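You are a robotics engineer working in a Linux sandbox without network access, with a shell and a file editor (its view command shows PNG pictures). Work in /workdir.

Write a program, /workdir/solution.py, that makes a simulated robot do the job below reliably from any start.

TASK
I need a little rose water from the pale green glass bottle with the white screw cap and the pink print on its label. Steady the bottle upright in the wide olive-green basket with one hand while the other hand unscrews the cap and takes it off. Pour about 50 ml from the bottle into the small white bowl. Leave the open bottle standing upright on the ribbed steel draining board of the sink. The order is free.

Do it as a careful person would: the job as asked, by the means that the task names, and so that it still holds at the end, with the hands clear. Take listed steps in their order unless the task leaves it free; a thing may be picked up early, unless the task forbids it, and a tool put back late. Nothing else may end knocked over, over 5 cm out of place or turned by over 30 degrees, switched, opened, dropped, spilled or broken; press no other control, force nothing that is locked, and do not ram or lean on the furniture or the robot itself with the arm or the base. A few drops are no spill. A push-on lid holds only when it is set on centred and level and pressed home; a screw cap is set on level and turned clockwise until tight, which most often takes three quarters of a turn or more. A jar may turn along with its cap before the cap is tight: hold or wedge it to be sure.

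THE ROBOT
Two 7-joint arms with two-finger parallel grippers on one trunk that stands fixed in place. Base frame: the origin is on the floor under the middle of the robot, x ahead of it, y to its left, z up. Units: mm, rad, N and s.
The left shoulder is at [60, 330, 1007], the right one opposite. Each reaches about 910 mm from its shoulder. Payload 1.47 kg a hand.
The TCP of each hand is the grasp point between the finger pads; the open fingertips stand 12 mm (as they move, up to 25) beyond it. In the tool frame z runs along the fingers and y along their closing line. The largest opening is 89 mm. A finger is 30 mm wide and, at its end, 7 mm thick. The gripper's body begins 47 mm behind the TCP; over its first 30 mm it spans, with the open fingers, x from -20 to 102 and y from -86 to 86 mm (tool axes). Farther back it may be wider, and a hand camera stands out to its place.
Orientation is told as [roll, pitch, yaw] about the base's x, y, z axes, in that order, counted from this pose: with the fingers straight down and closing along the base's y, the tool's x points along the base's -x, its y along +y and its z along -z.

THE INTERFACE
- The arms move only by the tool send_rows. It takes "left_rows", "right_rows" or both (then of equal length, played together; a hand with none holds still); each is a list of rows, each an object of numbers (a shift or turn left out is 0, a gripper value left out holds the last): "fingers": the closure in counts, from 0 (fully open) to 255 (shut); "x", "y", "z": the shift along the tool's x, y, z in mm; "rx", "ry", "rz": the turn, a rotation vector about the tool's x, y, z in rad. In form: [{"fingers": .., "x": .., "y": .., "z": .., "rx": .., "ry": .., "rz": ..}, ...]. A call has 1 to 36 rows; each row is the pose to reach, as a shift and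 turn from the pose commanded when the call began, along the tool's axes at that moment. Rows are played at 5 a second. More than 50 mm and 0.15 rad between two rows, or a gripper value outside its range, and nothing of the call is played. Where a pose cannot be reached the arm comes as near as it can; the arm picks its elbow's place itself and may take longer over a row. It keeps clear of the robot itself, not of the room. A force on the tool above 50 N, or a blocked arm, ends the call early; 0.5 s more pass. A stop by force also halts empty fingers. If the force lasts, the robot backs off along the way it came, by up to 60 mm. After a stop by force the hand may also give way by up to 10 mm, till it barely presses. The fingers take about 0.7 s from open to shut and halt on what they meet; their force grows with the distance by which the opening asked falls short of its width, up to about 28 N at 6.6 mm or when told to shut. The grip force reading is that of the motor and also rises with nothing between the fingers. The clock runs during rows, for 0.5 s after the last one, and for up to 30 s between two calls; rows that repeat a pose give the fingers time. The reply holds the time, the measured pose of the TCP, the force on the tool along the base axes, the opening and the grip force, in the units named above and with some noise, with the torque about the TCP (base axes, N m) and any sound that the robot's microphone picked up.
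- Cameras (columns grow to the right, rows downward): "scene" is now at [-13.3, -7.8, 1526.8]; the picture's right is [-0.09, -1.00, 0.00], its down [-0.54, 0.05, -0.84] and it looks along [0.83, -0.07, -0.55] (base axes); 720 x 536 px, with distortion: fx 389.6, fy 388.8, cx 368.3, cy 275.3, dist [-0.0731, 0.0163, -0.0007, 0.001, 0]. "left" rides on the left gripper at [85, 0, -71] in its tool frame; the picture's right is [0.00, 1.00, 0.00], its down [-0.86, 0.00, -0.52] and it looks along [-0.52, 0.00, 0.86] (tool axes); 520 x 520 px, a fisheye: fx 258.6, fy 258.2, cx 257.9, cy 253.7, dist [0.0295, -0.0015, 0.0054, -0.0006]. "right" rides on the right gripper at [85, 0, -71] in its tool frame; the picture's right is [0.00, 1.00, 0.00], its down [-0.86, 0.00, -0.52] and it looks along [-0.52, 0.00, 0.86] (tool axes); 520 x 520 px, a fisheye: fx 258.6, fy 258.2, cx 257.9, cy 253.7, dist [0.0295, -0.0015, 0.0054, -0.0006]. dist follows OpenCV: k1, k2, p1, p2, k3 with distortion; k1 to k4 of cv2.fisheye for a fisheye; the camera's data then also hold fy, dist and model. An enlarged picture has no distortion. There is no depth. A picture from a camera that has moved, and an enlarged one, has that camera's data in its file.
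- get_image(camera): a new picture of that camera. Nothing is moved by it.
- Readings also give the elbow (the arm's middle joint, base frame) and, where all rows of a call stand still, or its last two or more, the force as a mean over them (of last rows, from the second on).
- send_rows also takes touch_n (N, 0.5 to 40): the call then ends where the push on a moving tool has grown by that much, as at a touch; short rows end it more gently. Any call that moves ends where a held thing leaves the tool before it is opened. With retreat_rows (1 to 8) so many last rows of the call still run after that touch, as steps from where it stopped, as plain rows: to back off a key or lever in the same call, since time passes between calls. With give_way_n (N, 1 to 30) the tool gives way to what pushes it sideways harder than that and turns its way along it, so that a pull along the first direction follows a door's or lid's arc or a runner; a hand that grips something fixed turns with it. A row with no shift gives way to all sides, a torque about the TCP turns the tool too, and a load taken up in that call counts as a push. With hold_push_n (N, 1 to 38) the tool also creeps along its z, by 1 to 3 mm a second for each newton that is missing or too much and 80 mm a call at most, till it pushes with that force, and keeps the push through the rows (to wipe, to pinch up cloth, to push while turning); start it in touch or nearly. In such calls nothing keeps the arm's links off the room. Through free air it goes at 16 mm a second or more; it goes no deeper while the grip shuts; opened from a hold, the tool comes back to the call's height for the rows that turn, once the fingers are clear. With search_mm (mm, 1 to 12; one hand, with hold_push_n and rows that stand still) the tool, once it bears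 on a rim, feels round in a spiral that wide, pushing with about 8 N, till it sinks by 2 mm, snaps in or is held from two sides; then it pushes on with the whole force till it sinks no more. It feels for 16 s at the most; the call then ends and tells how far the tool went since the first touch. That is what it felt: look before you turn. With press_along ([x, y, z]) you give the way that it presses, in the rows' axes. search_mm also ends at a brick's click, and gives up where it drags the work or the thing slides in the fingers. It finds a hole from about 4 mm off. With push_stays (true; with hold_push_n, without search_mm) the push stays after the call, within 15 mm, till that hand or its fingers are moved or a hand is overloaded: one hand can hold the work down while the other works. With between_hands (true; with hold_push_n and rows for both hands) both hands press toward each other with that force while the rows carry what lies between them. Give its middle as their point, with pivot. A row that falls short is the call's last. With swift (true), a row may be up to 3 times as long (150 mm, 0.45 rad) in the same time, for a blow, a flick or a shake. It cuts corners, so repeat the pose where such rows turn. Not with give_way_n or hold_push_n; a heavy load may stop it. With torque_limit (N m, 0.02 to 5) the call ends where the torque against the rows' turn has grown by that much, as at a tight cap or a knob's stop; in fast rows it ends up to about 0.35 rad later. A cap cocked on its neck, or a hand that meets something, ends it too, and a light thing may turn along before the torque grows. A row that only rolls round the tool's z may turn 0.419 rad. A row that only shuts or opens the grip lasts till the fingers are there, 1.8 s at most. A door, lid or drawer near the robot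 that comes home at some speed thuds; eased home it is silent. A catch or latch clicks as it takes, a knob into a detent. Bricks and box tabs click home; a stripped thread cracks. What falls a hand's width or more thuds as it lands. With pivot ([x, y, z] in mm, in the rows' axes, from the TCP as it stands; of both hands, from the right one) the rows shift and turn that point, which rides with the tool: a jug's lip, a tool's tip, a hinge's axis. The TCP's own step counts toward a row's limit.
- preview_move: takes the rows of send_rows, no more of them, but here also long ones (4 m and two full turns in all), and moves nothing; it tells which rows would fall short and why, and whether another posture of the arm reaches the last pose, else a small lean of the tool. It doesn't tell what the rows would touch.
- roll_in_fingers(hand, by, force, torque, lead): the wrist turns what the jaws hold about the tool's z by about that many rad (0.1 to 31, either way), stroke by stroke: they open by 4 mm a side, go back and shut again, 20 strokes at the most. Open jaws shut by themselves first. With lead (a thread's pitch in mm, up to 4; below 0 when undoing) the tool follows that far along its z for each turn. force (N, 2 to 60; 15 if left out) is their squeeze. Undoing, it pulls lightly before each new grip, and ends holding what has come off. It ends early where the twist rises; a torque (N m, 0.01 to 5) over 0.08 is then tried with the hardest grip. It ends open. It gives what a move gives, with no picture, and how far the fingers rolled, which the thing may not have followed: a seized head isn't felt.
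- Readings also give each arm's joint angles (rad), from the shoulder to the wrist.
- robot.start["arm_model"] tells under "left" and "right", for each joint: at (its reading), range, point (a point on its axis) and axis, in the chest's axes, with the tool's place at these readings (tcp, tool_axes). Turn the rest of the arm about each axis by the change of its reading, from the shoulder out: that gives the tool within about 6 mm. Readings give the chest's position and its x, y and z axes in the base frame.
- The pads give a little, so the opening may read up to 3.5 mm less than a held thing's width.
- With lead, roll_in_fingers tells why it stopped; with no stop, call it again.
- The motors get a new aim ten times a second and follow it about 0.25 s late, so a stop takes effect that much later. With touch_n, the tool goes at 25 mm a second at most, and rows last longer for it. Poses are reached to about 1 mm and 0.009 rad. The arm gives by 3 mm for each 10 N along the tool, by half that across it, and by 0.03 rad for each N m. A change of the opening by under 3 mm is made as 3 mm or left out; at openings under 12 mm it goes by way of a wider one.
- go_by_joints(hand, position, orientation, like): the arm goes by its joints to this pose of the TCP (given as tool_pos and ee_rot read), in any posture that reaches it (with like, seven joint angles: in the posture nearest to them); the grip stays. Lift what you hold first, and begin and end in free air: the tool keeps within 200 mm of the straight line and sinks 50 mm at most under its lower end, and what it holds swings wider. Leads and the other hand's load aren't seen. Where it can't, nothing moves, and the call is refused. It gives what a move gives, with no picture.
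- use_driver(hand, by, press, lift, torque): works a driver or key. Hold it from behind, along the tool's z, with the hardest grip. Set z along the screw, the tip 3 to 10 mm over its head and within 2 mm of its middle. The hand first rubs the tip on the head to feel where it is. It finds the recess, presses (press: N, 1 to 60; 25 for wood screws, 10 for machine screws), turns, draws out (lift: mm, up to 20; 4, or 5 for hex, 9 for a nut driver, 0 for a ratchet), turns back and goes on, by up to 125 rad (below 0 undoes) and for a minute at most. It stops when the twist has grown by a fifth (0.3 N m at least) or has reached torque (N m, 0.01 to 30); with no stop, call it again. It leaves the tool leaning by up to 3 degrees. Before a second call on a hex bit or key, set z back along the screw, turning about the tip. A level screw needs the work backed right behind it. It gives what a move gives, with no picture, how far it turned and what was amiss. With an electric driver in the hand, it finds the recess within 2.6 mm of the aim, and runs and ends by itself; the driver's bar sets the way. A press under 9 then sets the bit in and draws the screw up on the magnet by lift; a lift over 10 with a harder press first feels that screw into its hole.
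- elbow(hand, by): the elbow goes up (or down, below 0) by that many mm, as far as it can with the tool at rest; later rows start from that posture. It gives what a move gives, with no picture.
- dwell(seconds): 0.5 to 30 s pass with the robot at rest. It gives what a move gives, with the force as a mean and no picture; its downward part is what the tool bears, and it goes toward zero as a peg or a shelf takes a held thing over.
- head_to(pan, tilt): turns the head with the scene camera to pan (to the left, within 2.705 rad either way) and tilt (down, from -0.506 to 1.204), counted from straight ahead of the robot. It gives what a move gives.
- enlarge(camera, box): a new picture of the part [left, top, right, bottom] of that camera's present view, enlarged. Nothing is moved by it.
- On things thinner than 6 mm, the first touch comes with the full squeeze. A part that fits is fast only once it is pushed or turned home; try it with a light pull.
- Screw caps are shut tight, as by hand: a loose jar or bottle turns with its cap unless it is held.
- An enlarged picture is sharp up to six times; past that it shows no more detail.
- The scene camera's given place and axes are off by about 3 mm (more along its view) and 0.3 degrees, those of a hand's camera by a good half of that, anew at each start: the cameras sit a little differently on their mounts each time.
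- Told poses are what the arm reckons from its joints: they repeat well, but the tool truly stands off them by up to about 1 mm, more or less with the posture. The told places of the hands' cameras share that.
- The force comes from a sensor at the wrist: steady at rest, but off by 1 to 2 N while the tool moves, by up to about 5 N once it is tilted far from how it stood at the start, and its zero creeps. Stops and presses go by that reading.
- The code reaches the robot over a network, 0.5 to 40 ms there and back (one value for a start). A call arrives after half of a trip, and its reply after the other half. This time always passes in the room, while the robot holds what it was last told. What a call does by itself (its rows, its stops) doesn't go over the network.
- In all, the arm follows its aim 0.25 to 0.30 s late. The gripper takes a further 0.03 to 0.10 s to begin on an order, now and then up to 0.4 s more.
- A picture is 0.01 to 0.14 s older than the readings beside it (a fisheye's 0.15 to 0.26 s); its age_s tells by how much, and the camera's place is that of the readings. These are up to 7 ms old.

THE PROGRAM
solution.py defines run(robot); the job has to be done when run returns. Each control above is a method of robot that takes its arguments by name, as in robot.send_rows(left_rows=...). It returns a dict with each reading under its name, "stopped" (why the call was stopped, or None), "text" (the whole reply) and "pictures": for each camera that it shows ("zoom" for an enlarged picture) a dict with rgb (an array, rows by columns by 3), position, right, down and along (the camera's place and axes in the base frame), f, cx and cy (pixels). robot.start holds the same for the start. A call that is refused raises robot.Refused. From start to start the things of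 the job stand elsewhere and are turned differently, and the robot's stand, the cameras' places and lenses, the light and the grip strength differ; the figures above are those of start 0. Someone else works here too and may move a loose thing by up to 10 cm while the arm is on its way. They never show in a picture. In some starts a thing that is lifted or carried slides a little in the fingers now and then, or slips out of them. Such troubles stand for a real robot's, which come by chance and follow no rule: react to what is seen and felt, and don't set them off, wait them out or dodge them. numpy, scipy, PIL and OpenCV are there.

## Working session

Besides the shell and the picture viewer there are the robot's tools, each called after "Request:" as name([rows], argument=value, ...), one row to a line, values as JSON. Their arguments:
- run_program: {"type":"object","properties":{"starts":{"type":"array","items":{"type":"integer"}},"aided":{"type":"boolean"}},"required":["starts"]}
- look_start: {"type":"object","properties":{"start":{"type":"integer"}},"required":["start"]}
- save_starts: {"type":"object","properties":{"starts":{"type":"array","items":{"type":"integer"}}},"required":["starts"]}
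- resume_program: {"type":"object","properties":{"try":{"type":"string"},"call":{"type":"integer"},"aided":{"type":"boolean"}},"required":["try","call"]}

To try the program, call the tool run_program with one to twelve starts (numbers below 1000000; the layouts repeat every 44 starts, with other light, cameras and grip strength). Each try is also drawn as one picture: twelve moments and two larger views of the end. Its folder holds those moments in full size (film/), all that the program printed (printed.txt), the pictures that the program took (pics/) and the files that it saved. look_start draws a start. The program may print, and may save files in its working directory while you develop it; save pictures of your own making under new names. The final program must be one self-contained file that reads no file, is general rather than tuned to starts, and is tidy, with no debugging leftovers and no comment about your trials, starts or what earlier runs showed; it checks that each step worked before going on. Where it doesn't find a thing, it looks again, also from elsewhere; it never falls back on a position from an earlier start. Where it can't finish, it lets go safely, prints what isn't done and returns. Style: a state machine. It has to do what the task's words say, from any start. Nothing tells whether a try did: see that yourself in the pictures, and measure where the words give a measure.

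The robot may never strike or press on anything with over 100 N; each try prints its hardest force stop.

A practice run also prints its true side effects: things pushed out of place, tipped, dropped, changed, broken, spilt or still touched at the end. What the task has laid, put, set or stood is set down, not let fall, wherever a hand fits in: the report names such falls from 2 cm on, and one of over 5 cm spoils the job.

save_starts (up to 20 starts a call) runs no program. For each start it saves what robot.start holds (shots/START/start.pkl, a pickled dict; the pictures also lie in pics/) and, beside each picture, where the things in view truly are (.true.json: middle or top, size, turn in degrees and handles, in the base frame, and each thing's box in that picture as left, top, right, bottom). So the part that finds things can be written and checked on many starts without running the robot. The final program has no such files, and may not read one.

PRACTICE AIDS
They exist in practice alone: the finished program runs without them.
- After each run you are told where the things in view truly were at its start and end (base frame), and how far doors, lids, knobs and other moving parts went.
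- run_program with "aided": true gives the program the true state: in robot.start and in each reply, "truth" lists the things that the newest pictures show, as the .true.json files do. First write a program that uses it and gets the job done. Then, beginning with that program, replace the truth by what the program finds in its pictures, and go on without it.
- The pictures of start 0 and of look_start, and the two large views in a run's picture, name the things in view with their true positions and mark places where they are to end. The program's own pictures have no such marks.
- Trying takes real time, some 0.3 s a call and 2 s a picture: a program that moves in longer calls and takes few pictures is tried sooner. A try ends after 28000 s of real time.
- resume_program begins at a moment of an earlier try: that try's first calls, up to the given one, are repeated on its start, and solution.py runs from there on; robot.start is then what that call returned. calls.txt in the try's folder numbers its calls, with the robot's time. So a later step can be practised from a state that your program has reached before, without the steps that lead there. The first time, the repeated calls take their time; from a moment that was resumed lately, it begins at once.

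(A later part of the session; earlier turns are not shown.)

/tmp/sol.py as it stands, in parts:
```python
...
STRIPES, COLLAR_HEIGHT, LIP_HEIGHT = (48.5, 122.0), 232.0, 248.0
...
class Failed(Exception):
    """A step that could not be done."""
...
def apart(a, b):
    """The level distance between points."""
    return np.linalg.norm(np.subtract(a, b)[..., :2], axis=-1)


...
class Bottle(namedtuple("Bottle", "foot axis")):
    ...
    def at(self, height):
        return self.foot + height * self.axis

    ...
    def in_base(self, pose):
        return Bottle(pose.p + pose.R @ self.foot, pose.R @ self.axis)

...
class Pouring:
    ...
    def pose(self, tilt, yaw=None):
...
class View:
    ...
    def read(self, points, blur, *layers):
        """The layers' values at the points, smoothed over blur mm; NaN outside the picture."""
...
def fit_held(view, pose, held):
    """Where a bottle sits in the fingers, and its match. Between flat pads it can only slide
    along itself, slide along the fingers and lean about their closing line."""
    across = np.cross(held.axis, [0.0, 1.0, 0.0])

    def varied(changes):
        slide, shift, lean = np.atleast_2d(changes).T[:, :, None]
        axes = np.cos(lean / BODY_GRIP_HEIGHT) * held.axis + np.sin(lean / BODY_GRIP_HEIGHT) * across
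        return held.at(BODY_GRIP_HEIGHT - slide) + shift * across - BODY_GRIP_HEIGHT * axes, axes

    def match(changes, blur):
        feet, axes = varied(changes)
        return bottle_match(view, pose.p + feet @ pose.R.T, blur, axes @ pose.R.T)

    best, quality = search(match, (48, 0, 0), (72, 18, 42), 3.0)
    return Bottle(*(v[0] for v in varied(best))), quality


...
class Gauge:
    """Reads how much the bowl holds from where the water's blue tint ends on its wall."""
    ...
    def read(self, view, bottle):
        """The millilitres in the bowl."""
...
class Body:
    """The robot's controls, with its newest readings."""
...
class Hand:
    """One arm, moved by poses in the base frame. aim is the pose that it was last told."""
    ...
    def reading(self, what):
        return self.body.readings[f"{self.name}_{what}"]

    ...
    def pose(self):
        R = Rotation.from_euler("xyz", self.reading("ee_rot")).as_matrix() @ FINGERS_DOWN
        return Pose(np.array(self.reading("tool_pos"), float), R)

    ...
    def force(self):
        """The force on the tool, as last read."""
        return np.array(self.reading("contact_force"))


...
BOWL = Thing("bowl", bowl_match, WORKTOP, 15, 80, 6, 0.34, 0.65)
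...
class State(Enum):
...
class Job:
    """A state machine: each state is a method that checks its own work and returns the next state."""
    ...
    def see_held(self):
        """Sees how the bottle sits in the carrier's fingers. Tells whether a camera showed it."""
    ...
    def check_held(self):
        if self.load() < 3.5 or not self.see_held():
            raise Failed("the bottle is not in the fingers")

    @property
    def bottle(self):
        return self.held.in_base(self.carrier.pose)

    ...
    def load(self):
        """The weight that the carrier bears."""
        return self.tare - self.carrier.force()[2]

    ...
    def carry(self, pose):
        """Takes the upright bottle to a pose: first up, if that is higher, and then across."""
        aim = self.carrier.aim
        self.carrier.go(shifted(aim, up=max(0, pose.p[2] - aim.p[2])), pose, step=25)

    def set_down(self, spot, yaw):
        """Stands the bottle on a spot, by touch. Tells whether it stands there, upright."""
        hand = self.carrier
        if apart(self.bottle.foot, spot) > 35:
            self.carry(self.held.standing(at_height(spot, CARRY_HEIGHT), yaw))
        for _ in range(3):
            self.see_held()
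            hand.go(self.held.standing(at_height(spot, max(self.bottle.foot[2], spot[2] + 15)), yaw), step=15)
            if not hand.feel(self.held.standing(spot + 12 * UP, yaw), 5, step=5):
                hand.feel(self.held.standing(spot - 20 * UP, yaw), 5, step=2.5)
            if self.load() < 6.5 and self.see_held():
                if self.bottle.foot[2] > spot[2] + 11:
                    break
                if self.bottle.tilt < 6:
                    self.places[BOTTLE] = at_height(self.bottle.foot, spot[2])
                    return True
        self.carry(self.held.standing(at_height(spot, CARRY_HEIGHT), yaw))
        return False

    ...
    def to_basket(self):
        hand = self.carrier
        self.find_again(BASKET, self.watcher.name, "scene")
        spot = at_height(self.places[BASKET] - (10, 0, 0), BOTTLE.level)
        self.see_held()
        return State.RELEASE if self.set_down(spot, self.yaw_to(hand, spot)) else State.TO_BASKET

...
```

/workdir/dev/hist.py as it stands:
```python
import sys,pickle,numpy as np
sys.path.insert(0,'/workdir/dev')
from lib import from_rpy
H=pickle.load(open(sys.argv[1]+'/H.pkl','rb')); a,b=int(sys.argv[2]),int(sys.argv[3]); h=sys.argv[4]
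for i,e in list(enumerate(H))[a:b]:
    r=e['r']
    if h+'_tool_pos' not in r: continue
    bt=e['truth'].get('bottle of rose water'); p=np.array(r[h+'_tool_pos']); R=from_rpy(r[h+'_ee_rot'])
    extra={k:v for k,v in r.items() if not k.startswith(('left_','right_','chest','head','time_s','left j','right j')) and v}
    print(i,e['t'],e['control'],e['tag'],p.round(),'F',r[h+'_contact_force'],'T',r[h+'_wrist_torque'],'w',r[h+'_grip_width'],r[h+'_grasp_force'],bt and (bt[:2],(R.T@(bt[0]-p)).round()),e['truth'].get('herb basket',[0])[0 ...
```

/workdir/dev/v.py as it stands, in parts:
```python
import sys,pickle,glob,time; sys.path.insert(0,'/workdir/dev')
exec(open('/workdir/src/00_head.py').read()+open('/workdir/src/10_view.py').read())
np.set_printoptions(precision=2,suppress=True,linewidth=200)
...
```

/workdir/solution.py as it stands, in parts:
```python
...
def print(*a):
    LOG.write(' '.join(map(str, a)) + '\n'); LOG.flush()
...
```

```bash
cd /workdir; python3 - <<'EOF'
s=open('src/10_view.py').read()
s=s.replace("search(match, (48, 0, 0), (72, 18, 42), 3.0)","search(match, (54, 0, 0), (78, 18, 42), 3.0)")
open('src/10_view.py','w').write(s)
s=open('src/50_job.py').read()
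s=s.replace("""        hand = self.carrier
        if apart(self.bottle.foot, spot) > 35:
            self.carry(""","""        hand = self.carrier
        self.check_held()
        if apart(self.bottle.foot, spot) > 35:
            self.carry(""")
s=s.replace("""        self.see_held()
        return State.RELEASE if self.set_down""","""        return State.RELEASE if self.set_down""")
s=s.replace("""        if self.load() < 3.5 or not self.see_held():
            raise Failed("the bottle is not in the fingers")
""","""        if not self.see_held() and self.load() < 3.5:
            raise Failed("the bottle is not in the fingers")
""")
open('src/50_job.py','w').write(s)
EOF
cat > dev/wrap.py <<'EOF'


# ---- development logging ----
import pickle as _pk, traceback as _tb
_LOG = open('log.txt', 'w'); _T = {}; _H = []; _J = [None]; _N = [0]; _LAST = [None]
def _log(*a):
    _LOG.write('%6.1f ' % _J[0].body.readings['time_s'] + ' '.join(map(str, a)) + '\n'); _LOG.flush()
def _r(v, n=0): return np.round(np.asarray(v, float), n).tolist()
_NAMES = dict(bottle='bottle of rose water', bowl='white bowl', basket='herb basket')
_call = Body.call
def _logged(self, control, **k):
    o = _call(self, control, **k); J = _J[0]; _N[0] += 1
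    for t in o.get('truth', []): _T[t['name']] = t
    _H.append(dict(control=control, t=self.readings['time_s'], tag=J.state.value, truth={t['name']: (t['centre'], t.get('tilt'), t.get('yaw')) for t in o.get('truth', []) if t['name'] in ('bottle of rose water', 'lid', 'white bowl', 'herb basket')}, r={k: v for k, v in o.items() if k not in ('pictures', 'truth', 'text')}))
    if o.get('stopped') and 'as much as was asked' not in o['stopped']: _log('   STOP call', _N[0], o['stopped'][:100])
    if control in ('get_image', 'enlarge'):
        pic = list(o['pictures'].values())[0]; _LAST[0] = '%03d_%s_%s%s' % (_N[0], J.state.value, k['camera'], '_z' * (control == 'enlarge'))
        _PICS.append((_LAST[0], dict(pic, ncall=_N[0], truth={t['name']: t for t in o.get('truth', [])}, allt=dict(_T), left=tuple(J.left.pose), rightp=tuple(J.right.pose), t=self.readings['time_s'], held=J.held and tuple(J.held), carrier=J.carrier.name)))
    return o
_PICS = []
Body.call = _logged
_search = search
def search(match, centre, reach, step):
    best, q = _search(match, centre, reach, step)
    if hasattr(match, 'func'):
        n = match.func.__name__[:-6]; t = _T.get(_NAMES[n])
        _log('   find', n, _LAST[0], _r(best[:2]), 'q %.2f' % q, 'err', t and _r(best[:2] - t['centre'][:2]))
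    return best, q
_fit = fit_held
def fit_held(view, pose, held):
    b, q = _fit(view, pose, held); t = _T.get(_NAMES['bottle']); bb = b.in_base(pose)
    _log('   held', _LAST[0], 'grip at %.1f' % (-b.foot @ b.axis), 'tilt %.1f' % bb.tilt, 'q %.2f' % q, 'foot z %.0f' % bb.foot[2], 'err', t and (_r(bb.at(124) - t['centre']), t['tilt']), 'load %.1f' % _J[0].load())
    return b, q
fit_held.__name__ = 'fit_held'
_read = Gauge.read
def _gread(self, view, bottle):
    v = _read(self, view, bottle); _log('   gauge %.1f' % v, 'tilt %.1f' % bottle.tilt, 'load %.2f' % _J[0].load(), _LAST[0], 'lip', _r(bottle.at(LIP_HEIGHT) - _J[0].places[BOWL])); return v
Gauge.read = _gread
_grip = Hand.grip
def _lgrip(self, fingers):
    f = self.force(); _grip(self, fingers); _log('   grip', self.name, fingers, 'w', self.reading('grip_width'), 'F', _r(f, 1), _r(self.force(), 1), _r(self.pose.p, 1))
Hand.grip = _lgrip
_feel = Hand.feel
def _lfeel(self, pose, *a, **k):
    f = self.force(); r = _feel(self, pose, *a, **k); _log('   feel', self.name, r, 'left to go', _r(pose.p - self.pose.p, 1), 'F', _r(f, 1), _r(self.force(), 1)); return r
Hand.feel = _lfeel
def run(robot):
    job = _J[0] = Job(robot)
    for st in State:
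        if hasattr(job, st.value):
            def w(f=getattr(job, st.value), n=st.value):
                _log('STATE', n, 'call', _N[0]); return f()
            setattr(job, st.value, w)
    try: job.run()
    except Exception as e: _log(_tb.format_exc()); print('CRASH', repr(e))
    _log('END', job.state, job.poured)
    _pk.dump(_H, open('H.pkl', 'wb'))
    for n, p in _PICS: _pk.dump(p, open(n + '.pkl', 'wb'))
EOF
cat > build.sh <<'EOF'
cd /workdir; cat src/00_head.py src/10_view.py src/30_hand.py src/50_job.py > /tmp/sol.py
if [ "$1" = dev ]; then cat /tmp/sol.py dev/wrap.py > solution.py; else cp /tmp/sol.py solution.py; fi
python3 -m py_compile solution.py; wc -l solution.py
EOF
sh build.sh dev; python3 dev/mock2.py 'slip board' slipR
```

```text
979 solution.py
== slipR
t 196 calls 189 pics 83 ml 49 bottle [ -45.  -250.2    0. ] cap [  38.9 -321.2   -1.9] {} []
    survey grasp unscrew lay_cap lift aim tip pour tip_back to_basket release grasp lift release grasp lift to_board release check
t 196 calls 191 pics 85 ml 49 bottle [ -45.  -250.2    0. ] cap [  38.9 -321.2   -1.9] {'held unseen right@to_basket': 134} []
t 202 calls 197 pics 85 ml 49 bottle [ -44.9 -250.2    0. ] cap [  38.8 -321.3   -1.9] {'held unseen right@to_basket': 140} []
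== slip board
t 169 calls 168 pics 74 ml 49 bottle [-15.8   4.1   4. ] cap [  38.9 -321.2   -1.9] {} ["Stopped at the step 'to_board': the bottle is not in the fingers.", 'NOT DONE: standing the bottle on the draining board.']
    survey grasp unscrew lay_cap lift aim tip pour tip_back to_basket release grasp lift to_board release
t 168 calls 170 pics 76 ml 49 bottle [-15.4   4.3   4. ] cap [  38.9 -321.2   -1.9] {'held unseen right@to_basket': 134} ["Stopped at the step 'to_board': the bottle is not in the fingers.", 'NOT DONE: standing the bottle on the draining board.']
t 174 calls 176 pics 76 ml 49 bottle [-16.1   3.9   4. ] cap [  38.8 -321.3   -1.9] {'held unseen right@to_basket': 140} ["Stopped at the step 'to_board': the bottle is not in the fingers.", 'NOT DONE: standing the bottle on the draining board.']
```

Request:
run_program(starts=[10,13,8,11,1,19,25,28,14,15,16,17], aided=true)

```text
start 10: the program ran to its end; ended at 220 s after 194 calls; force stops 0; side effects: none; picture: runs/020_start10/film.png
truly, at the start (base frame, mm): bottle of rose water middle [810.0, -60.0, 1018.0], turned -90.0 degrees; white bowl middle [832.0, 250.0, 920.0], turned 106.0 degrees; draining board top [790.0, -200.0, 890.0], turned -90.0 degrees
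truly, at the end (base frame, mm): bottle of rose water middle [759.0, -300.0, 1014.0], turned -96.0 degrees; white bowl middle [832.0, 250.0, 920.0], turned 106.0 degrees; draining board top [790.0, -200.0, 890.0], turned -90.0 degrees; lid middle [839.0, -374.0, 898.0], turned 144.0 degrees; herb basket middle [810.0, -60.0, 929.0], turned -90.0 degrees; washer start key middle [650.0, -240.0, 755.0], slid to -0.0 (shut 0.0, open 3.0); programme dial middle [646.0, -10.0, 765.0], turned to 0.0 degrees (shut 0.0, open 120.0); washer power key middle [650.0, -140.0, 755.0], slid to -0.0 (shut 0.0, open 3.0); detergent drawer middle [717.0, 194.0, 763.0], slid to 0.0 (shut 0.0, open 160.0)
truly, parts that move: detergent drawer slides from 0 (shut) to 160 (open) mm: 0 at the start, 0 to 0 on the way, 0 at the end; minute timer turns from 0 (shut) to 300 (open) degrees: 0 at the start, 0 to 0 on the way, 0 at the end; back right burner knob turns from 0 (shut) to 160 (open) degrees: 0 at the start, 0 to 0 on the way, 0 at the end; programme dial turns from 0 (shut) to 120 (open) degrees: 0 at the start, 0 to 0 on the way, 0 at the end; washer power key slides from 0 (shut) to 3 (open) mm: -0 at the start, -0 to -0 on the way, -0 at the end; sink tap lever turns from 0 (shut) to 35 (open) degrees: -0 at the start, -0 to -0 on the way, -0 at the end; washer start key slides from 0 (shut) to 3 (open) mm: -0 at the start, -0 to -0 on the way, -0 at the end
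The cap is off.
The bowl holds about 48 ml.
The bottle stands on the draining board.

start 13: the program ran to its end; ended at 207 s after 187 calls; force stops 0; side effects: none; picture: runs/020_start13/film.png
truly, at the start (base frame, mm): bottle of rose water middle [760.0, -10.0, 1018.0], turned -90.0 degrees; white bowl middle [728.0, 315.0, 920.0], turned 3.0 degrees; draining board top [740.0, -150.0, 890.0], turned -90.0 degrees
truly, at the end (base frame, mm): bottle of rose water middle [724.0, -254.0, 1014.0], turned -101.0 degrees; white bowl middle [728.0, 315.0, 920.0], turned 3.0 degrees; draining board top [740.0, -150.0, 890.0], turned -90.0 degrees; lid middle [807.0, -322.0, 898.0], turned 139.0 degrees; herb basket middle [760.0, -10.0, 929.0], turned -90.0 degrees; washer start key middle [600.0, -190.0, 755.0], slid to -0.0 (shut 0.0, open 3.0); programme dial middle [596.0, 40.0, 765.0], turned to 0.0 degrees (shut 0.0, open 120.0); washer power key middle [600.0, -90.0, 755.0], slid to -0.0 (shut 0.0, open 3.0); detergent drawer middle [667.0, 244.0, 763.0], slid to 0.0 (shut 0.0, open 160.0); tumbler middle [1001.0, -257.0, 963.0], turned -26.0 degrees
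truly, parts that move: detergent drawer slides from 0 (shut) to 160 (open) mm: 0 at the start, 0 to 0 on the way, 0 at the end; minute timer turns from 0 (shut) to 300 (open) degrees: 0 at the start, 0 to 0 on the way, 0 at the end; washer start key slides from 0 (shut) to 3 (open) mm: -0 at the start, -0 to -0 on the way, -0 at the end; programme dial turns from 0 (shut) to 120 (open) degrees: 0 at the start, 0 to 0 on the way, 0 at the end; washer power key slides from 0 (shut) to 3 (open) mm: -0 at the start, -0 to -0 on the way, -0 at the end; back right burner knob turns from 0 (shut) to 160 (open) degrees: 0 at the start, 0 to 0 on the way, 0 at the end
The cap is off.
The bowl holds about 45 ml.
The bottle stands on the draining board.

start 8: the program ran to its end; ended at 128 s after 89 calls; force stops 0; side effects: bottle rose water tipped; bottle rose water is still touched; picture: runs/020_start8/film.png
truly, at the start (base frame, mm): bottle of rose water middle [760.0, -60.0, 1018.0], turned -90.0 degrees; white bowl middle [917.0, 244.0, 920.0], turned -174.0 degrees; draining board top [740.0, -200.0, 890.0], turned -90.0 degrees
truly, at the end (base frame, mm): bottle of rose water middle [804.0, 187.0, 1090.0], turned -83.0 degrees; white bowl middle [917.0, 244.0, 920.0], turned -174.0 degrees; draining board top [740.0, -200.0, 890.0], turned -90.0 degrees; herb basket middle [760.0, -60.0, 929.0], turned -90.0 degrees; table mirror middle [1070.0, 180.0, 1027.0], turned -102.0 degrees; tumbler middle [999.0, -74.0, 963.0], turned -40.0 degrees; tumbler middle [999.0, -152.0, 963.0], turned -26.0 degrees; dish rack middle [1030.0, -190.0, 1039.0], turned -90.0 degrees; tumbler middle [1000.0, -228.0, 963.0], turned -132.0 degrees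; detergent drawer middle [667.0, 194.0, 763.0], slid to 0.0 (shut 0.0, open 160.0); teapot lid middle [755.0, 493.0, 927.0], turned -90.0 degrees; plug of the gas range middle [1182.0, -40.0, 1210.0], turned -90.0 degrees; tumbler middle [1001.0, -307.0, 963.0], turned -26.0 degrees; cord of the gas range middle [1162.0, 145.0, 959.0]; china teapot middle [754.0, 498.0, 868.0], turned 100.0 degrees; steel kettle middle [952.0, 499.0, 905.0], turned 75.0 degrees
truly, parts that move: detergent drawer slides from 0 (shut) to 160 (open) mm: 0 at the start, 0 to 0 on the way, 0 at the end; minute timer turns from 0 (shut) to 300 (open) degrees: 0 at the start, 0 to 0 on the way, 0 at the end; back right burner knob turns from 0 (shut) to 160 (open) degrees: 0 at the start, 0 to 0 on the way, 0 at the end; washer start key slides from 0 (shut) to 3 (open) mm: -0 at the start, -0 to -0 on the way, -0 at the end; washer power key slides from 0 (shut) to 3 (open) mm: -0 at the start, -0 to -0 on the way, -0 at the end; programme dial turns from 0 (shut) to 120 (open) degrees: 0 at the start, 0 to 0 on the way, 0 at the end
Stopped at the step 'tip': the left hand did not get to [ 794.  179. 1018.]: it is out of reach.
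The cap is off.
NOT DONE: pouring about 50 ml into the bowl.
NOT DONE: standing the bottle on the draining board.

start 11: the program ran to its end; ended at 284 s after 239 calls; force stops 0; side effects: none; picture: runs/020_start11/film.png
truly, at the start (base frame, mm): bottle of rose water middle [760.0, -110.0, 1018.0], turned -90.0 degrees; white bowl middle [861.0, 166.0, 920.0], turned -80.0 degrees; draining board top [740.0, -250.0, 890.0], turned -90.0 degrees
truly, at the end (base frame, mm): bottle of rose water middle [830.0, -338.0, 1014.0], turned -95.0 degrees; white bowl middle [861.0, 166.0, 920.0], turned -80.0 degrees; draining board top [740.0, -250.0, 890.0], turned -90.0 degrees; lid middle [802.0, -419.0, 898.0], turned 147.0 degrees; herb basket middle [760.0, -110.0, 929.0], turned -90.0 degrees; tumbler middle [1001.0, -357.0, 963.0], turned -26.0 degrees; tumbler middle [1000.0, -278.0, 963.0], turned -132.0 degrees; dish rack middle [1030.0, -240.0, 1039.0], turned -90.0 degrees; tumbler middle [999.0, -202.0, 963.0], turned -26.0 degrees; programme dial middle [596.0, -60.0, 765.0], turned to 0.0 degrees (shut 0.0, open 120.0); tumbler middle [999.0, -124.0, 963.0], turned -40.0 degrees; detergent drawer middle [667.0, 144.0, 763.0], slid to 0.0 (shut 0.0, open 160.0); cutlery cup middle [1080.0, -455.0, 945.0], turned -90.0 degrees
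truly, parts that move: back right burner knob turns from 0 (shut) to 160 (open) degrees: 0 at the start, 0 to 0 on the way, 0 at the end; front right burner knob turns from 0 (shut) to 160 (open) degrees: 0 at the start, 0 to 0 on the way, 0 at the end; minute timer turns from 0 (shut) to 300 (open) degrees: 0 at the start, 0 to 0 on the way, 0 at the end; programme dial turns from 0 (shut) to 120 (open) degrees: 0 at the start, 0 to 0 on the way, 0 at the end; detergent drawer slides from 0 (shut) to 160 (open) mm: 0 at the start, 0 to 0 on the way, 0 at the end; washer power key slides from 0 (shut) to 3 (open) mm: -0 at the start, -0 to -0 on the way, -0 at the end; sink tap lever turns from 0 (shut) to 35 (open) degrees: -0 at the start, -0 to -0 on the way, -0 at the end; washer start key slides from 0 (shut) to 3 (open) mm: -0 at the start, -0 to -0 on the way, -0 at the end
The cap is off.
The bowl holds about 55 ml.
The bottle stands on the draining board.

start 1: the program ran to its end; ended at 184 s after 163 calls; force stops 0; side effects: none; picture: runs/020_start1/film.png
truly, at the start (base frame, mm): bottle of rose water middle [810.0, -110.0, 1018.0], turned -90.0 degrees; white bowl middle [894.0, 155.0, 920.0], turned 152.0 degrees; draining board top [790.0, -250.0, 890.0], turned -90.0 degrees
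truly, at the end (base frame, mm): bottle of rose water middle [755.0, -347.0, 1014.0], turned -102.0 degrees; white bowl middle [894.0, 155.0, 920.0], turned 152.0 degrees; draining board top [790.0, -250.0, 890.0], turned -90.0 degrees; lid middle [842.0, -416.0, 898.0], turned 152.0 degrees; herb basket middle [810.0, -110.0, 929.0], turned -90.0 degrees; washer start key middle [650.0, -290.0, 755.0], slid to -0.0 (shut 0.0, open 3.0); washer power key middle [650.0, -190.0, 755.0], slid to -0.0 (shut 0.0, open 3.0); programme dial middle [646.0, -60.0, 765.0], turned to 0.0 degrees (shut 0.0, open 120.0); detergent drawer middle [717.0, 144.0, 763.0], slid to 0.0 (shut 0.0, open 160.0)
truly, parts that move: back right burner knob turns from 0 (shut) to 160 (open) degrees: 0 at the start, 0 to 0 on the way, 0 at the end; washer start key slides from 0 (shut) to 3 (open) mm: -0 at the start, -0 to -0 on the way, -0 at the end; programme dial turns from 0 (shut) to 120 (open) degrees: 0 at the start, 0 to 0 on the way, 0 at the end; detergent drawer slides from 0 (shut) to 160 (open) mm: 0 at the start, 0 to 0 on the way, 0 at the end; washer power key slides from 0 (shut) to 3 (open) mm: -0 at the start, -0 to -0 on the way, -0 at the end; minute timer turns from 0 (shut) to 300 (open) degrees: 0 at the start, 0 to 0 on the way, 0 at the end
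The cap is off.
The bowl holds about 48 ml.
The bottle stands on the draining board.

start 19: the program ran to its end; ended at 211 s after 184 calls; force stops 0; side effects: none; picture: runs/020_start19/film.png
truly, at the start (base frame, mm): bottle of rose water middle [710.0, -110.0, 1018.0], turned -90.0 degrees; white bowl middle [602.0, 160.0, 920.0], turned 121.0 degrees; draining board top [690.0, -250.0, 890.0], turned -90.0 degrees
truly, at the end (base frame, mm): bottle of rose water middle [671.0, -355.0, 1014.0], turned -102.0 degrees; white bowl middle [602.0, 160.0, 920.0], turned 121.0 degrees; draining board top [690.0, -250.0, 890.0], turned -90.0 degrees; lid middle [765.0, -423.0, 898.0], turned 147.0 degrees; herb basket middle [710.0, -110.0, 929.0], turned -90.0 degrees; washer start key middle [550.0, -290.0, 755.0], slid to -0.0 (shut 0.0, open 3.0); programme dial middle [546.0, -60.0, 765.0], turned to 0.0 degrees (shut 0.0, open 120.0); washer power key middle [550.0, -190.0, 755.0], slid to -0.0 (shut 0.0, open 3.0); detergent drawer middle [617.0, 144.0, 763.0], slid to 0.0 (shut 0.0, open 160.0)
truly, parts that move: back right burner knob turns from 0 (shut) to 160 (open) degrees: 0 at the start, 0 to 0 on the way, 0 at the end; front right burner knob turns from 0 (shut) to 160 (open) degrees: 0 at the start, 0 to 0 on the way, 0 at the end; minute timer turns from 0 (shut) to 300 (open) degrees: 0 at the start, 0 to 0 on the way, 0 at the end; washer start key slides from 0 (shut) to 3 (open) mm: -0 at the start, -0 to -0 on the way, -0 at the end; washer power key slides from 0 (shut) to 3 (open) mm: -0 at the start, -0 to -0 on the way, -0 at the end; programme dial turns from 0 (shut) to 120 (open) degrees: 0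 at the start, 0 to 0 on the way, 0 at the end; detergent drawer slides from 0 (shut) to 160 (open) mm: 0 at the start, 0 to 0 on the way, 0 at the end; sink tap lever turns from 0 (shut) to 35 (open) degrees: -0 at the start, -0 to -0 on the way, -0 at the end
The cap is off.
The bowl holds about 46 ml.
The bottle stands on the draining board.

start 25: the program ran to its end; ended at 118 s after 73 calls; force stops 0; side effects: none; picture: runs/020_start25/film.png
truly, at the start (base frame, mm): bottle of rose water middle [810.0, -10.0, 1018.0], turned -90.0 degrees; white bowl middle [707.0, 311.0, 920.0], turned -59.0 degrees; draining board top [790.0, -150.0, 890.0], turned -90.0 degrees
truly, at the end (base frame, mm): bottle of rose water middle [810.0, -10.0, 1018.0], turned -88.0 degrees; white bowl middle [707.0, 311.0, 920.0], turned -59.0 degrees; draining board top [790.0, -150.0, 890.0], turned -90.0 degrees; herb basket middle [810.0, -10.0, 929.0], turned -90.0 degrees; lid middle [850.0, -325.0, 898.0], turned 163.0 degrees; programme dial middle [646.0, 40.0, 765.0], turned to 0.0 degrees (shut 0.0, open 120.0); washer power key middle [650.0, -90.0, 755.0], slid to -0.0 (shut 0.0, open 3.0); washer start key middle [650.0, -190.0, 755.0], slid to -0.0 (shut 0.0, open 3.0); detergent drawer middle [717.0, 244.0, 763.0], slid to 0.0 (shut 0.0, open 160.0)
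truly, parts that move: detergent drawer slides from 0 (shut) to 160 (open) mm: 0 at the start, 0 to 0 on the way, 0 at the end; minute timer turns from 0 (shut) to 300 (open) degrees: 0 at the start, 0 to 0 on the way, 0 at the end; washer start key slides from 0 (shut) to 3 (open) mm: -0 at the start, -0 to -0 on the way, -0 at the end; programme dial turns from 0 (shut) to 120 (open) degrees: 0 at the start, 0 to 0 on the way, 0 at the end; washer power key slides from 0 (shut) to 3 (open) mm: -0 at the start, -0 to -0 on the way, -0 at the end
Stopped at the step 'aim': the left hand did not get to [ 604.  223. 1134.]: it is out of reach.
The cap is off.
NOT DONE: pouring about 50 ml into the bowl.
NOT DONE: standing the bottle on the draining board.

start 28: the program ran to its end; ended at 209 s after 180 calls; force stops 0; side effects: none; picture: runs/020_start28/film.png
truly, at the start (base frame, mm): bottle of rose water middle [760.0, -60.0, 1018.0], turned -90.0 degrees; white bowl middle [929.0, 257.0, 920.0], turned 177.0 degrees; draining board top [740.0, -200.0, 890.0], turned -90.0 degrees; lid middle [760.0, -60.0, 1137.0], turned -90.0 degrees
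truly, at the end (base frame, mm): bottle of rose water middle [722.0, -303.0, 1014.0], turned -97.0 degrees; white bowl middle [929.0, 257.0, 920.0], turned 177.0 degrees; draining board top [740.0, -200.0, 890.0], turned -90.0 degrees; lid middle [806.0, -377.0, 898.0], turned 143.0 degrees; herb basket middle [760.0, -60.0, 929.0], turned -90.0 degrees; washer start key middle [600.0, -240.0, 755.0], slid to -0.0 (shut 0.0, open 3.0); programme dial middle [596.0, -10.0, 765.0], turned to 0.0 degrees (shut 0.0, open 120.0); washer power key middle [600.0, -140.0, 755.0], slid to -0.0 (shut 0.0, open 3.0); detergent drawer middle [667.0, 194.0, 763.0], slid to 0.0 (shut 0.0, open 160.0)
truly, parts that move: detergent drawer slides from 0 (shut) to 160 (open) mm: 0 at the start, 0 to 0 on the way, 0 at the end; minute timer turns from 0 (shut) to 300 (open) degrees: 0 at the start, 0 to 0 on the way, 0 at the end; back right burner knob turns from 0 (shut) to 160 (open) degrees: 0 at the start, 0 to 0 on the way, 0 at the end; washer start key slides from 0 (shut) to 3 (open) mm: -0 at the start, -0 to -0 on the way, -0 at the end; washer power key slides from 0 (shut) to 3 (open) mm: -0 at the start, -0 to -0 on the way, -0 at the end; programme dial turns from 0 (shut) to 120 (open) degrees: 0 at the start, 0 to 0 on the way, 0 at the end
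The cap is off.
The bowl holds about 43 ml.
The bottle stands on the draining board.

start 14: the program ran to its end; ended at 202 s after 183 calls; force stops 0; side effects: none; picture: runs/020_start14/film.png
truly, at the start (base frame, mm): bottle of rose water middle [760.0, -110.0, 1018.0], turned -90.0 degrees; white bowl middle [770.0, 170.0, 920.0], turned -122.0 degrees; draining board top [740.0, -250.0, 890.0], turned -90.0 degrees
truly, at the end (base frame, mm): bottle of rose water middle [709.0, -347.0, 1014.0], turned -96.0 degrees; white bowl middle [770.0, 170.0, 920.0], turned -122.0 degrees; draining board top [740.0, -250.0, 890.0], turned -90.0 degrees; lid middle [794.0, -418.0, 898.0], turned 141.0 degrees; herb basket middle [760.0, -110.0, 929.0], turned -90.0 degrees; washer start key middle [600.0, -290.0, 755.0], slid to -0.0 (shut 0.0, open 3.0); programme dial middle [596.0, -60.0, 765.0], turned to 0.0 degrees (shut 0.0, open 120.0); washer power key middle [600.0, -190.0, 755.0], slid to -0.0 (shut 0.0, open 3.0); detergent drawer middle [667.0, 144.0, 763.0], slid to 0.0 (shut 0.0, open 160.0)
truly, parts that move: back right burner knob turns from 0 (shut) to 160 (open) degrees: 0 at the start, 0 to 0 on the way, 0 at the end; front right burner knob turns from 0 (shut) to 160 (open) degrees: 0 at the start, 0 to 0 on the way, 0 at the end; minute timer turns from 0 (shut) to 300 (open) degrees: 0 at the start, 0 to 0 on the way, 0 at the end; programme dial turns from 0 (shut) to 120 (open) degrees: 0 at the start, 0 to 0 on the way, 0 at the end; detergent drawer slides from 0 (shut) to 160 (open) mm: 0 at the start, 0 to 0 on the way, 0 at the end; washer power key slides from 0 (shut) to 3 (open) mm: -0 at the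 start, -0 to -0 on the way, -0 at the end; sink tap lever turns from 0 (shut) to 35 (open) degrees: -0 at the start, -0 to -0 on the way, -0 at the end; washer start key slides from 0 (shut) to 3 (open) mm: -0 at the start, -0 to -0 on the way, -0 at the end
The cap is off.
The bowl holds about 47 ml.
The bottle stands on the draining board.

start 15: the program ran to its end; ended at 190 s after 167 calls; force stops 0; side effects: none; picture: runs/020_start15/film.png
truly, at the start (base frame, mm): bottle of rose water middle [760.0, -110.0, 1018.0], turned -90.0 degrees; white bowl middle [789.0, 187.0, 920.0], turned -47.0 degrees; draining board top [740.0, -250.0, 890.0], turned -90.0 degrees; lid middle [760.0, -110.0, 1137.0], turned -90.0 degrees
truly, at the end (base frame, mm): bottle of rose water middle [718.0, -350.0, 1014.0], turned -104.0 degrees; white bowl middle [789.0, 187.0, 920.0], turned -47.0 degrees; draining board top [740.0, -250.0, 890.0], turned -90.0 degrees; lid middle [802.0, -425.0, 898.0], turned 146.0 degrees; herb basket middle [760.0, -110.0, 929.0], turned -90.0 degrees; washer start key middle [600.0, -290.0, 755.0], slid to -0.0 (shut 0.0, open 3.0); programme dial middle [596.0, -60.0, 765.0], turned to 0.0 degrees (shut 0.0, open 120.0); washer power key middle [600.0, -190.0, 755.0], slid to -0.0 (shut 0.0, open 3.0); detergent drawer middle [667.0, 144.0, 763.0], slid to 0.0 (shut 0.0, open 160.0)
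truly, parts that move: back right burner knob turns from 0 (shut) to 160 (open) degrees: 0 at the start, 0 to 0 on the way, 0 at the end; front right burner knob turns from 0 (shut) to 160 (open) degrees: 0 at the start, 0 to 0 on the way, 0 at the end; minute timer turns from 0 (shut) to 300 (open) degrees: 0 at the start, 0 to 0 on the way, 0 at the end; washer power key slides from 0 (shut) to 3 (open) mm: -0 at the start, -0 to -0 on the way, -0 at the end; programme dial turns from 0 (shut) to 120 (open) degrees: 0 at the start, 0 to 0 on the way, 0 at the end; detergent drawer slides from 0 (shut) to 160 (open) mm: 0 at the start, 0 to 0 on the way, 0 at the end; washer start key slides from 0 (shut) to 3 (open) mm: -0 at the start, -0 to -0 on the way, -0 at the end
The cap is off.
The bowl holds about 50 ml.
The bottle stands on the draining board.

start 16: the program ran to its end; ended at 190 s after 168 calls; force stops 0; side effects: none; picture: runs/020_start16/film.png
truly, at the start (base frame, mm): bottle of rose water middle [710.0, -60.0, 1018.0], turned -90.0 degrees; white bowl middle [634.0, 230.0, 920.0], turned -27.0 degrees; draining board top [690.0, -200.0, 890.0], turned -90.0 degrees; lid middle [710.0, -60.0, 1137.0], turned -90.0 degrees
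truly, at the end (base frame, mm): bottle of rose water middle [692.0, -306.0, 1014.0], turned -110.0 degrees; white bowl middle [634.0, 230.0, 920.0], turned -28.0 degrees; draining board top [690.0, -200.0, 890.0], turned -90.0 degrees; lid middle [773.0, -377.0, 898.0], turned 143.0 degrees; herb basket middle [710.0, -60.0, 929.0], turned -90.0 degrees; programme dial middle [546.0, -10.0, 765.0], turned to 0.0 degrees (shut 0.0, open 120.0); washer power key middle [550.0, -140.0, 755.0], slid to -0.0 (shut 0.0, open 3.0); tumbler middle [951.0, -307.0, 963.0], turned -26.0 degrees; detergent drawer middle [617.0, 194.0, 763.0], slid to 0.0 (shut 0.0, open 160.0); tumbler middle [950.0, -228.0, 963.0], turned -132.0 degrees
truly, parts that move: detergent drawer slides from 0 (shut) to 160 (open) mm: 0 at the start, 0 to 0 on the way, 0 at the end; minute timer turns from 0 (shut) to 300 (open) degrees: 0 at the start, 0 to 0 on the way, 0 at the end; back right burner knob turns from 0 (shut) to 160 (open) degrees: 0 at the start, 0 to 0 on the way, 0 at the end; programme dial turns from 0 (shut) to 120 (open) degrees: 0 at the start, 0 to 0 on the way, 0 at the end; washer power key slides from 0 (shut) to 3 (open) mm: -0 at the start, -0 to -0 on the way, -0 at the end; sink tap lever turns from 0 (shut) to 35 (open) degrees: -0 at the start, -0 to -0 on the way, -0 at the end
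The cap is off.
The bowl holds about 51 ml.
The bottle stands on the draining board.

start 17: the program ran to its end; ended at 200 s after 172 calls; force stops 0; side effects: none; picture: runs/020_start17/film.png
truly, at the start (base frame, mm): bottle of rose water middle [760.0, -110.0, 1018.0], turned -90.0 degrees; white bowl middle [782.0, 149.0, 920.0], turned -49.0 degrees; draining board top [740.0, -250.0, 890.0], turned -90.0 degrees; lid middle [760.0, -110.0, 1137.0], turned -90.0 degrees
truly, at the end (base frame, mm): bottle of rose water middle [718.0, -350.0, 1014.0], turned -99.0 degrees; white bowl middle [782.0, 149.0, 920.0], turned -49.0 degrees; draining board top [740.0, -250.0, 890.0], turned -90.0 degrees; lid middle [793.0, -419.0, 898.0], turned 148.0 degrees; herb basket middle [760.0, -110.0, 929.0], turned -90.0 degrees; washer start key middle [600.0, -290.0, 755.0], slid to -0.0 (shut 0.0, open 3.0); programme dial middle [596.0, -60.0, 765.0], turned to 0.0 degrees (shut 0.0, open 120.0); washer power key middle [600.0, -190.0, 755.0], slid to -0.0 (shut 0.0, open 3.0); detergent drawer middle [667.0, 144.0, 763.0], slid to 0.0 (shut 0.0, open 160.0)
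truly, parts that move: back right burner knob turns from 0 (shut) to 160 (open) degrees: 0 at the start, 0 to 0 on the way, 0 at the end; front right burner knob turns from 0 (shut) to 160 (open) degrees: 0 at the start, 0 to 0 on the way, 0 at the end; minute timer turns from 0 (shut) to 300 (open) degrees: 0 at the start, 0 to 0 on the way, 0 at the end; washer start key slides from 0 (shut) to 3 (open) mm: -0 at the start, -0 to -0 on the way, -0 at the end; washer power key slides from 0 (shut) to 3 (open) mm: -0 at the start, -0 to -0 on the way, -0 at the end; programme dial turns from 0 (shut) to 120 (open) degrees: 0 at the start, 0 to 0 on the way, 0 at the end; detergent drawer slides from 0 (shut) to 160 (open) mm: 0 at the start, 0 to 0 on the way, 0 at the end
The cap is off.
The bowl holds about 46 ml.
The bottle stands on the draining board.
```

```bash
cd /workdir; cut -c1-200 runs/020_start8/log.txt | grep -v 'grip right\|feel right' | tail -32; python3 dev/hist.py runs/020_start8 -14 1000 left | cut -c1-250; echo; cut -c1-200 runs/020_start25/log.txt | tail -22;  python3 dev/hist.py runs/020_start25 -22 1000 left | cut -c1-250
```

```text
  79.4 STATE lift call 48
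  84.3    held 052_lift_right_z grip at 164.5 tilt 0.7 q 0.62 foot z 971 err ([1.0, 0.0, -0.0], 0) load 9.4
  84.3 STATE to_basket call 52
  84.3    find basket 053_to_basket_right [760.0, -60.0] q 0.63 err [-0.0, -0.0]
  84.3    find basket 054_to_basket_right_z [759.0, -61.0] q 0.73 err [-1.0, -1.0]
  84.3    held 056_to_basket_right_z grip at 164.2 tilt 0.7 q 0.65 foot z 971 err ([1.0, 0.0, -0.0], 0) load 9.4
  84.3    held 058_to_basket_right_z grip at 164.2 tilt 0.7 q 0.64 foot z 971 err ([1.0, 0.0, -0.0], 0) load 9.4
  91.5    feel left False left to go [-1.8, -0.7, -0.8] F [0.1, -0.1, -9.6] [-0.1, 0.1, -9.1]
  94.0    feel left True left to go [-1.2, -1.1, -21.4] F [-0.1, 0.1, -9.1] [-0.2, 0.5, -5.3]
  94.0    held 063_to_basket_right_z grip at 165.5 tilt 0.2 q 0.59 foot z 894 err ([1.0, -0.0, -0.0], 0) load 5.3
  94.0 STATE release call 63
  96.6    grip left 0 w 88.8 F [-0.2, 0.5, -5.3] [-0.4, 0.1, 0.2] [745.0, -55.3, 1057.5]
  99.1 STATE grasp call 65
  99.1    find bottle 066_grasp_left [746.0, -52.0] q 0.38 err [-0.0, 5.0]
  99.1    find bottle 067_grasp_left_z [745.0, -53.0] q 0.65 err [-1.0, 4.0]
 101.3    find bottle 069_grasp_left [746.0, -53.0] q 0.45 err [0.0, 4.0]
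 101.3    find bottle 070_grasp_left_z [746.0, -53.0] q 0.53 err [-0.0, 4.0]
 103.2    find bottle 072_grasp_left [747.0, -54.0] q 0.47 err [1.0, 3.0]
 103.2    find bottle 072_grasp_left [747.0, -54.0] q 0.47 err [1.0, 3.0]
 107.9    feel left False left to go [-0.7, -1.4, 1.9] F [-0.2, 0.0, -0.4] [0.0, -0.2, -0.2]
 109.6    grip left 255 w 65.2 F [0.0, -0.2, -0.2] [-1.3, -2.3, 0.2] [744.2, -51.7, 1005.7]
 109.6 STATE lift call 74
 113.6    held 078_lift_right_z grip at 111.4 tilt 0.2 q 0.54 foot z 1022 err ([1.0, 1.0, -0.0], 0) load 9.6
 113.6    find basket 079_lift_right [763.0, -58.0] q 0.62 err [3.0, 2.0]
 113.6    find basket 080_lift_right_z [760.0, -61.0] q 0.70 err [-0.0, -1.0]
 113.6 STATE aim call 80
 120.4    find bowl 083_aim_right [921.0, 248.0] q 0.46 err [4.0, 4.0]
 120.4    find bowl 084_aim_right_z [919.0, 244.0] q 0.79 err [2.0, 0.0]
 120.4 STATE tip call 84
 124.8    held 087_tip_right_z grip at 120.5 tilt 61.0 q 0.63 foot z 1031 err ([2.0, 1.0, 1.0], 61) load 9.4
 126.6 STATE tip_back call 88
 127.5 END State.TIP None
75 113.6 send_rows lift [ 748.  -53. 1133.] F [-0.2, 0.0, -9.8] T [-0.01, -0.02, 0.0] w 65.2 28.4 (([751.0, -57.0, 1146.0], 0), array([14.,  1.,  1.])) [760.0, -60.0, 929.0] {}
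80 117.6 send_rows aim [ 802.  186. 1136.] F [0.0, -0.4, -9.5] T [0.04, 0.01, 0.0] w 65.2 27.5 (([802.0, 186.0, 1142.0], 10), array([ 5., -0., -2.])) [760.0, -60.0, 929.0] {}
81 120.4 send_rows aim [ 801.  186. 1137.] F [0.1, -0.1, -9.4] T [0.05, 0.02, -0.02] w 65.2 28.0 (([801.0, 187.0, 1138.0], 11), array([ 1., -0., -1.])) [760.0, -60.0, 929.0] {}
84 124.8 send_rows tip [ 800.  187. 1090.] F [-0.3, -0.3, -9.6] T [0.15, -0.23, 0.03] w 65.2 28.0 (([801.0, 188.0, 1090.0], 61), array([ 1., -0., -1.])) [760.0, -60.0, 929.0] {}
87 126.6 send_rows tip [ 805.  187. 1092.] F [0.1, 0.3, -8.9] T [0.2, -0.22, -0.03] w 65.2 28.1 (([805.0, 188.0, 1092.0], 61), array([ 0., -0., -1.])) [760.0, -60.0, 929.0] {'left hand out of reach, approached as far as the arm can': 'row 3 (row 3: t
88 127.5 send_rows tip [ 804.  185. 1090.] F [-0.3, 0.0, -9.5] T [0.13, -0.24, 0.01] w 65.2 27.6 (([804.0, 187.0, 1090.0], 61), array([ 1., -0., -2.])) [760.0, -60.0, 929.0] {'left hand out of reach, approached as far as the arm can': 'row 2 (row 2: 

  61.0    grip right 255 w 31.3 F [0.8, -0.5, 0.6] [2.1, -0.4, 0.7] [803.3, -7.1, 1154.9]
  64.8    feel right True left to go [-0.2, -0.5, 12.2] F [0.8, 0.9, 1.9] [0.9, 0.5, 1.9]
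  65.8    grip right 115 w 48.4 F [0.9, 0.5, 1.9] [1.8, 1.1, 2.0] [806.5, -13.7, 1156.1]
  69.5    grip right 255 w 31.3 F [0.7, -1.0, 0.6] [0.8, -0.4, 0.7] [803.5, -6.8, 1155.9]
  73.8    feel right False left to go [0.1, -0.2, 0.6] F [1.7, 1.0, 1.7] [1.8, 0.9, 1.6]
  74.7 STATE lay_cap call 49
  82.5    feel right True left to go [-0.6, -0.2, -10.6] F [1.2, -0.5, 0.9] [1.4, -0.5, 1.4]
  83.5    grip right 115 w 48.7 F [1.4, -0.5, 1.4] [1.3, -0.3, 1.0] [844.8, -325.2, 915.0]
  86.1 STATE lift call 53
  91.8    held 057_lift_right_z grip at 110.5 tilt 0.4 q 0.50 foot z 1026 err ([-0.0, -0.0, 3.0], 0) load 9.1
  91.8    find basket 058_lift_right [813.0, -8.0] q 0.64 err [3.0, 2.0]
  91.8    find basket 059_lift_right_z [810.0, -10.0] q 0.69 err [-0.0, 0.0]
  91.8 STATE aim call 59
  97.2 STATE tip_back call 60
  98.1    held 063_aim_right_z grip at 111.1 tilt 1.3 q 0.66 foot z 1023 err ([-0.0, -1.0, 3.0], 1) load 9.6
 103.0    held 066_aim_right_z grip at 110.8 tilt 1.9 q 0.49 foot z 1024 err ([-1.0, 0.0, 3.0], 1) load 9.2
 111.0    feel left False left to go [0.4, 0.2, 0.4] F [0.6, -1.1, -9.3] [0.7, -0.9, -9.3]
 113.2    feel left True left to go [-0.0, 0.1, -23.4] F [0.7, -0.9, -9.3] [1.0, -1.2, -5.7]
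 113.2    held 071_aim_right_z grip at 110.5 tilt 1.7 q 0.50 foot z 898 err ([-0.0, 0.0, 4.0], 1) load 5.8
 113.2 STATE release call 71
 115.4    grip left 0 w 88.7 F [1.0, -1.2, -5.7] [0.8, -1.2, 0.2] [805.9, -7.5, 1006.8]
 118.3 END State.AIM None
51 83.5 send_rows lay_cap [ 809.   -6. 1008.] F [-0.5, -0.9, -0.1] T [0.18, 0.01, 0.06] w 67.3 27.7 (([811.0, -7.0, 1018.0], 0), array([11., -0., -1.])) [810.0, -10.0, 929.0] {}
52 86.1 send_rows lay_cap [ 809.   -6. 1008.] F [-0.6, -0.8, 0.4] T [0.14, 0.17, 0.06] w 67.3 28.7 (([811.0, -8.0, 1018.0], 0), array([11.,  0., -1.])) [810.0, -10.0, 929.0] {}
53 88.6 send_rows lift [ 810.   -7. 1008.] F [2.5, -2.1, 0.3] T [0.22, 0.02, 0.04] w 67.3 27.7 (([811.0, -8.0, 1018.0], 0), array([11.,  0., -1.])) [810.0, -10.0, 929.0] {}
54 91.8 send_rows lift [ 813.   -8. 1137.] F [1.0, -1.2, -9.0] T [0.13, 0.1, 0.02] w 67.3 27.5 (([814.0, -9.0, 1147.0], 0), array([10., -0., -1.])) [810.0, -10.0, 929.0] {}
59 97.2 send_rows aim [ 608.  221. 1144.] F [0.6, -1.0, -9.3] T [0.09, 0.05, 0.0] w 67.3 28.1 (([609.0, 220.0, 1155.0], 1), array([11., -0., -1.])) [810.0, -10.0, 929.0] {}
60 98.1 send_rows aim [ 604.  223. 1134.] F [0.6, -1.0, -9.5] T [0.06, 0.03, -0.01] w 67.3 27.7 (([605.0, 222.0, 1144.0], 1), array([10., -1., -1.])) [810.0, -10.0, 929.0] {}
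63 103.0 send_rows aim [ 804.   -6. 1135.] F [0.8, -1.6, -9.1] T [0.12, 0.07, 0.07] w 67.3 27.8 (([806.0, -7.0, 1145.0], 1), array([10., -0., -1.])) [810.0, -10.0, 929.0] {}
66 104.5 send_rows aim [ 805.   -7. 1135.] F [0.6, -1.1, -9.3] T [0.11, 0.07, 0.04] w 67.3 28.0 (([807.0, -8.0, 1146.0], 1), array([11., -0., -1.])) [810.0, -10.0, 929.0] {}
67 111.0 send_rows aim [ 806.   -8. 1016.] F [0.7, -0.9, -9.3] T [0.1, 0.05, 0.02] w 67.3 27.4 (([807.0, -9.0, 1027.0], 1), array([11.,  0., -1.])) [810.0, -10.0, 929.0] {}
68 113.2 send_rows aim [ 806.   -8. 1008.] F [1.0, -1.2, -5.7] T [0.17, 0.12, 0.03] w 67.3 28.2 (([808.0, -9.0, 1018.0], 1), array([10.,  0., -1.])) [810.0, -10.0, 929.0] {'stopped': "stopped in row 8 (left hand): the force on the tool changed by as 
71 115.4 send_rows aim [ 806.   -8. 1007.] F [0.8, -1.2, 0.2] T [0.11, 0.07, 0.04] w 88.7 0.1 (([810.0, -10.0, 1018.0], 0), array([12., -0.,  2.])) [810.0, -10.0, 929.0] {}
72 118.3 send_rows aim [ 610.  116. 1173.] F [0.8, -0.7, -0.1] T [0.08, 0.03, -0.01] w 88.7 0.2 (([810.0, -10.0, 1018.0], 0), array([-93.,   1., 266.])) [810.0, -10.0, 929.0] {}
```

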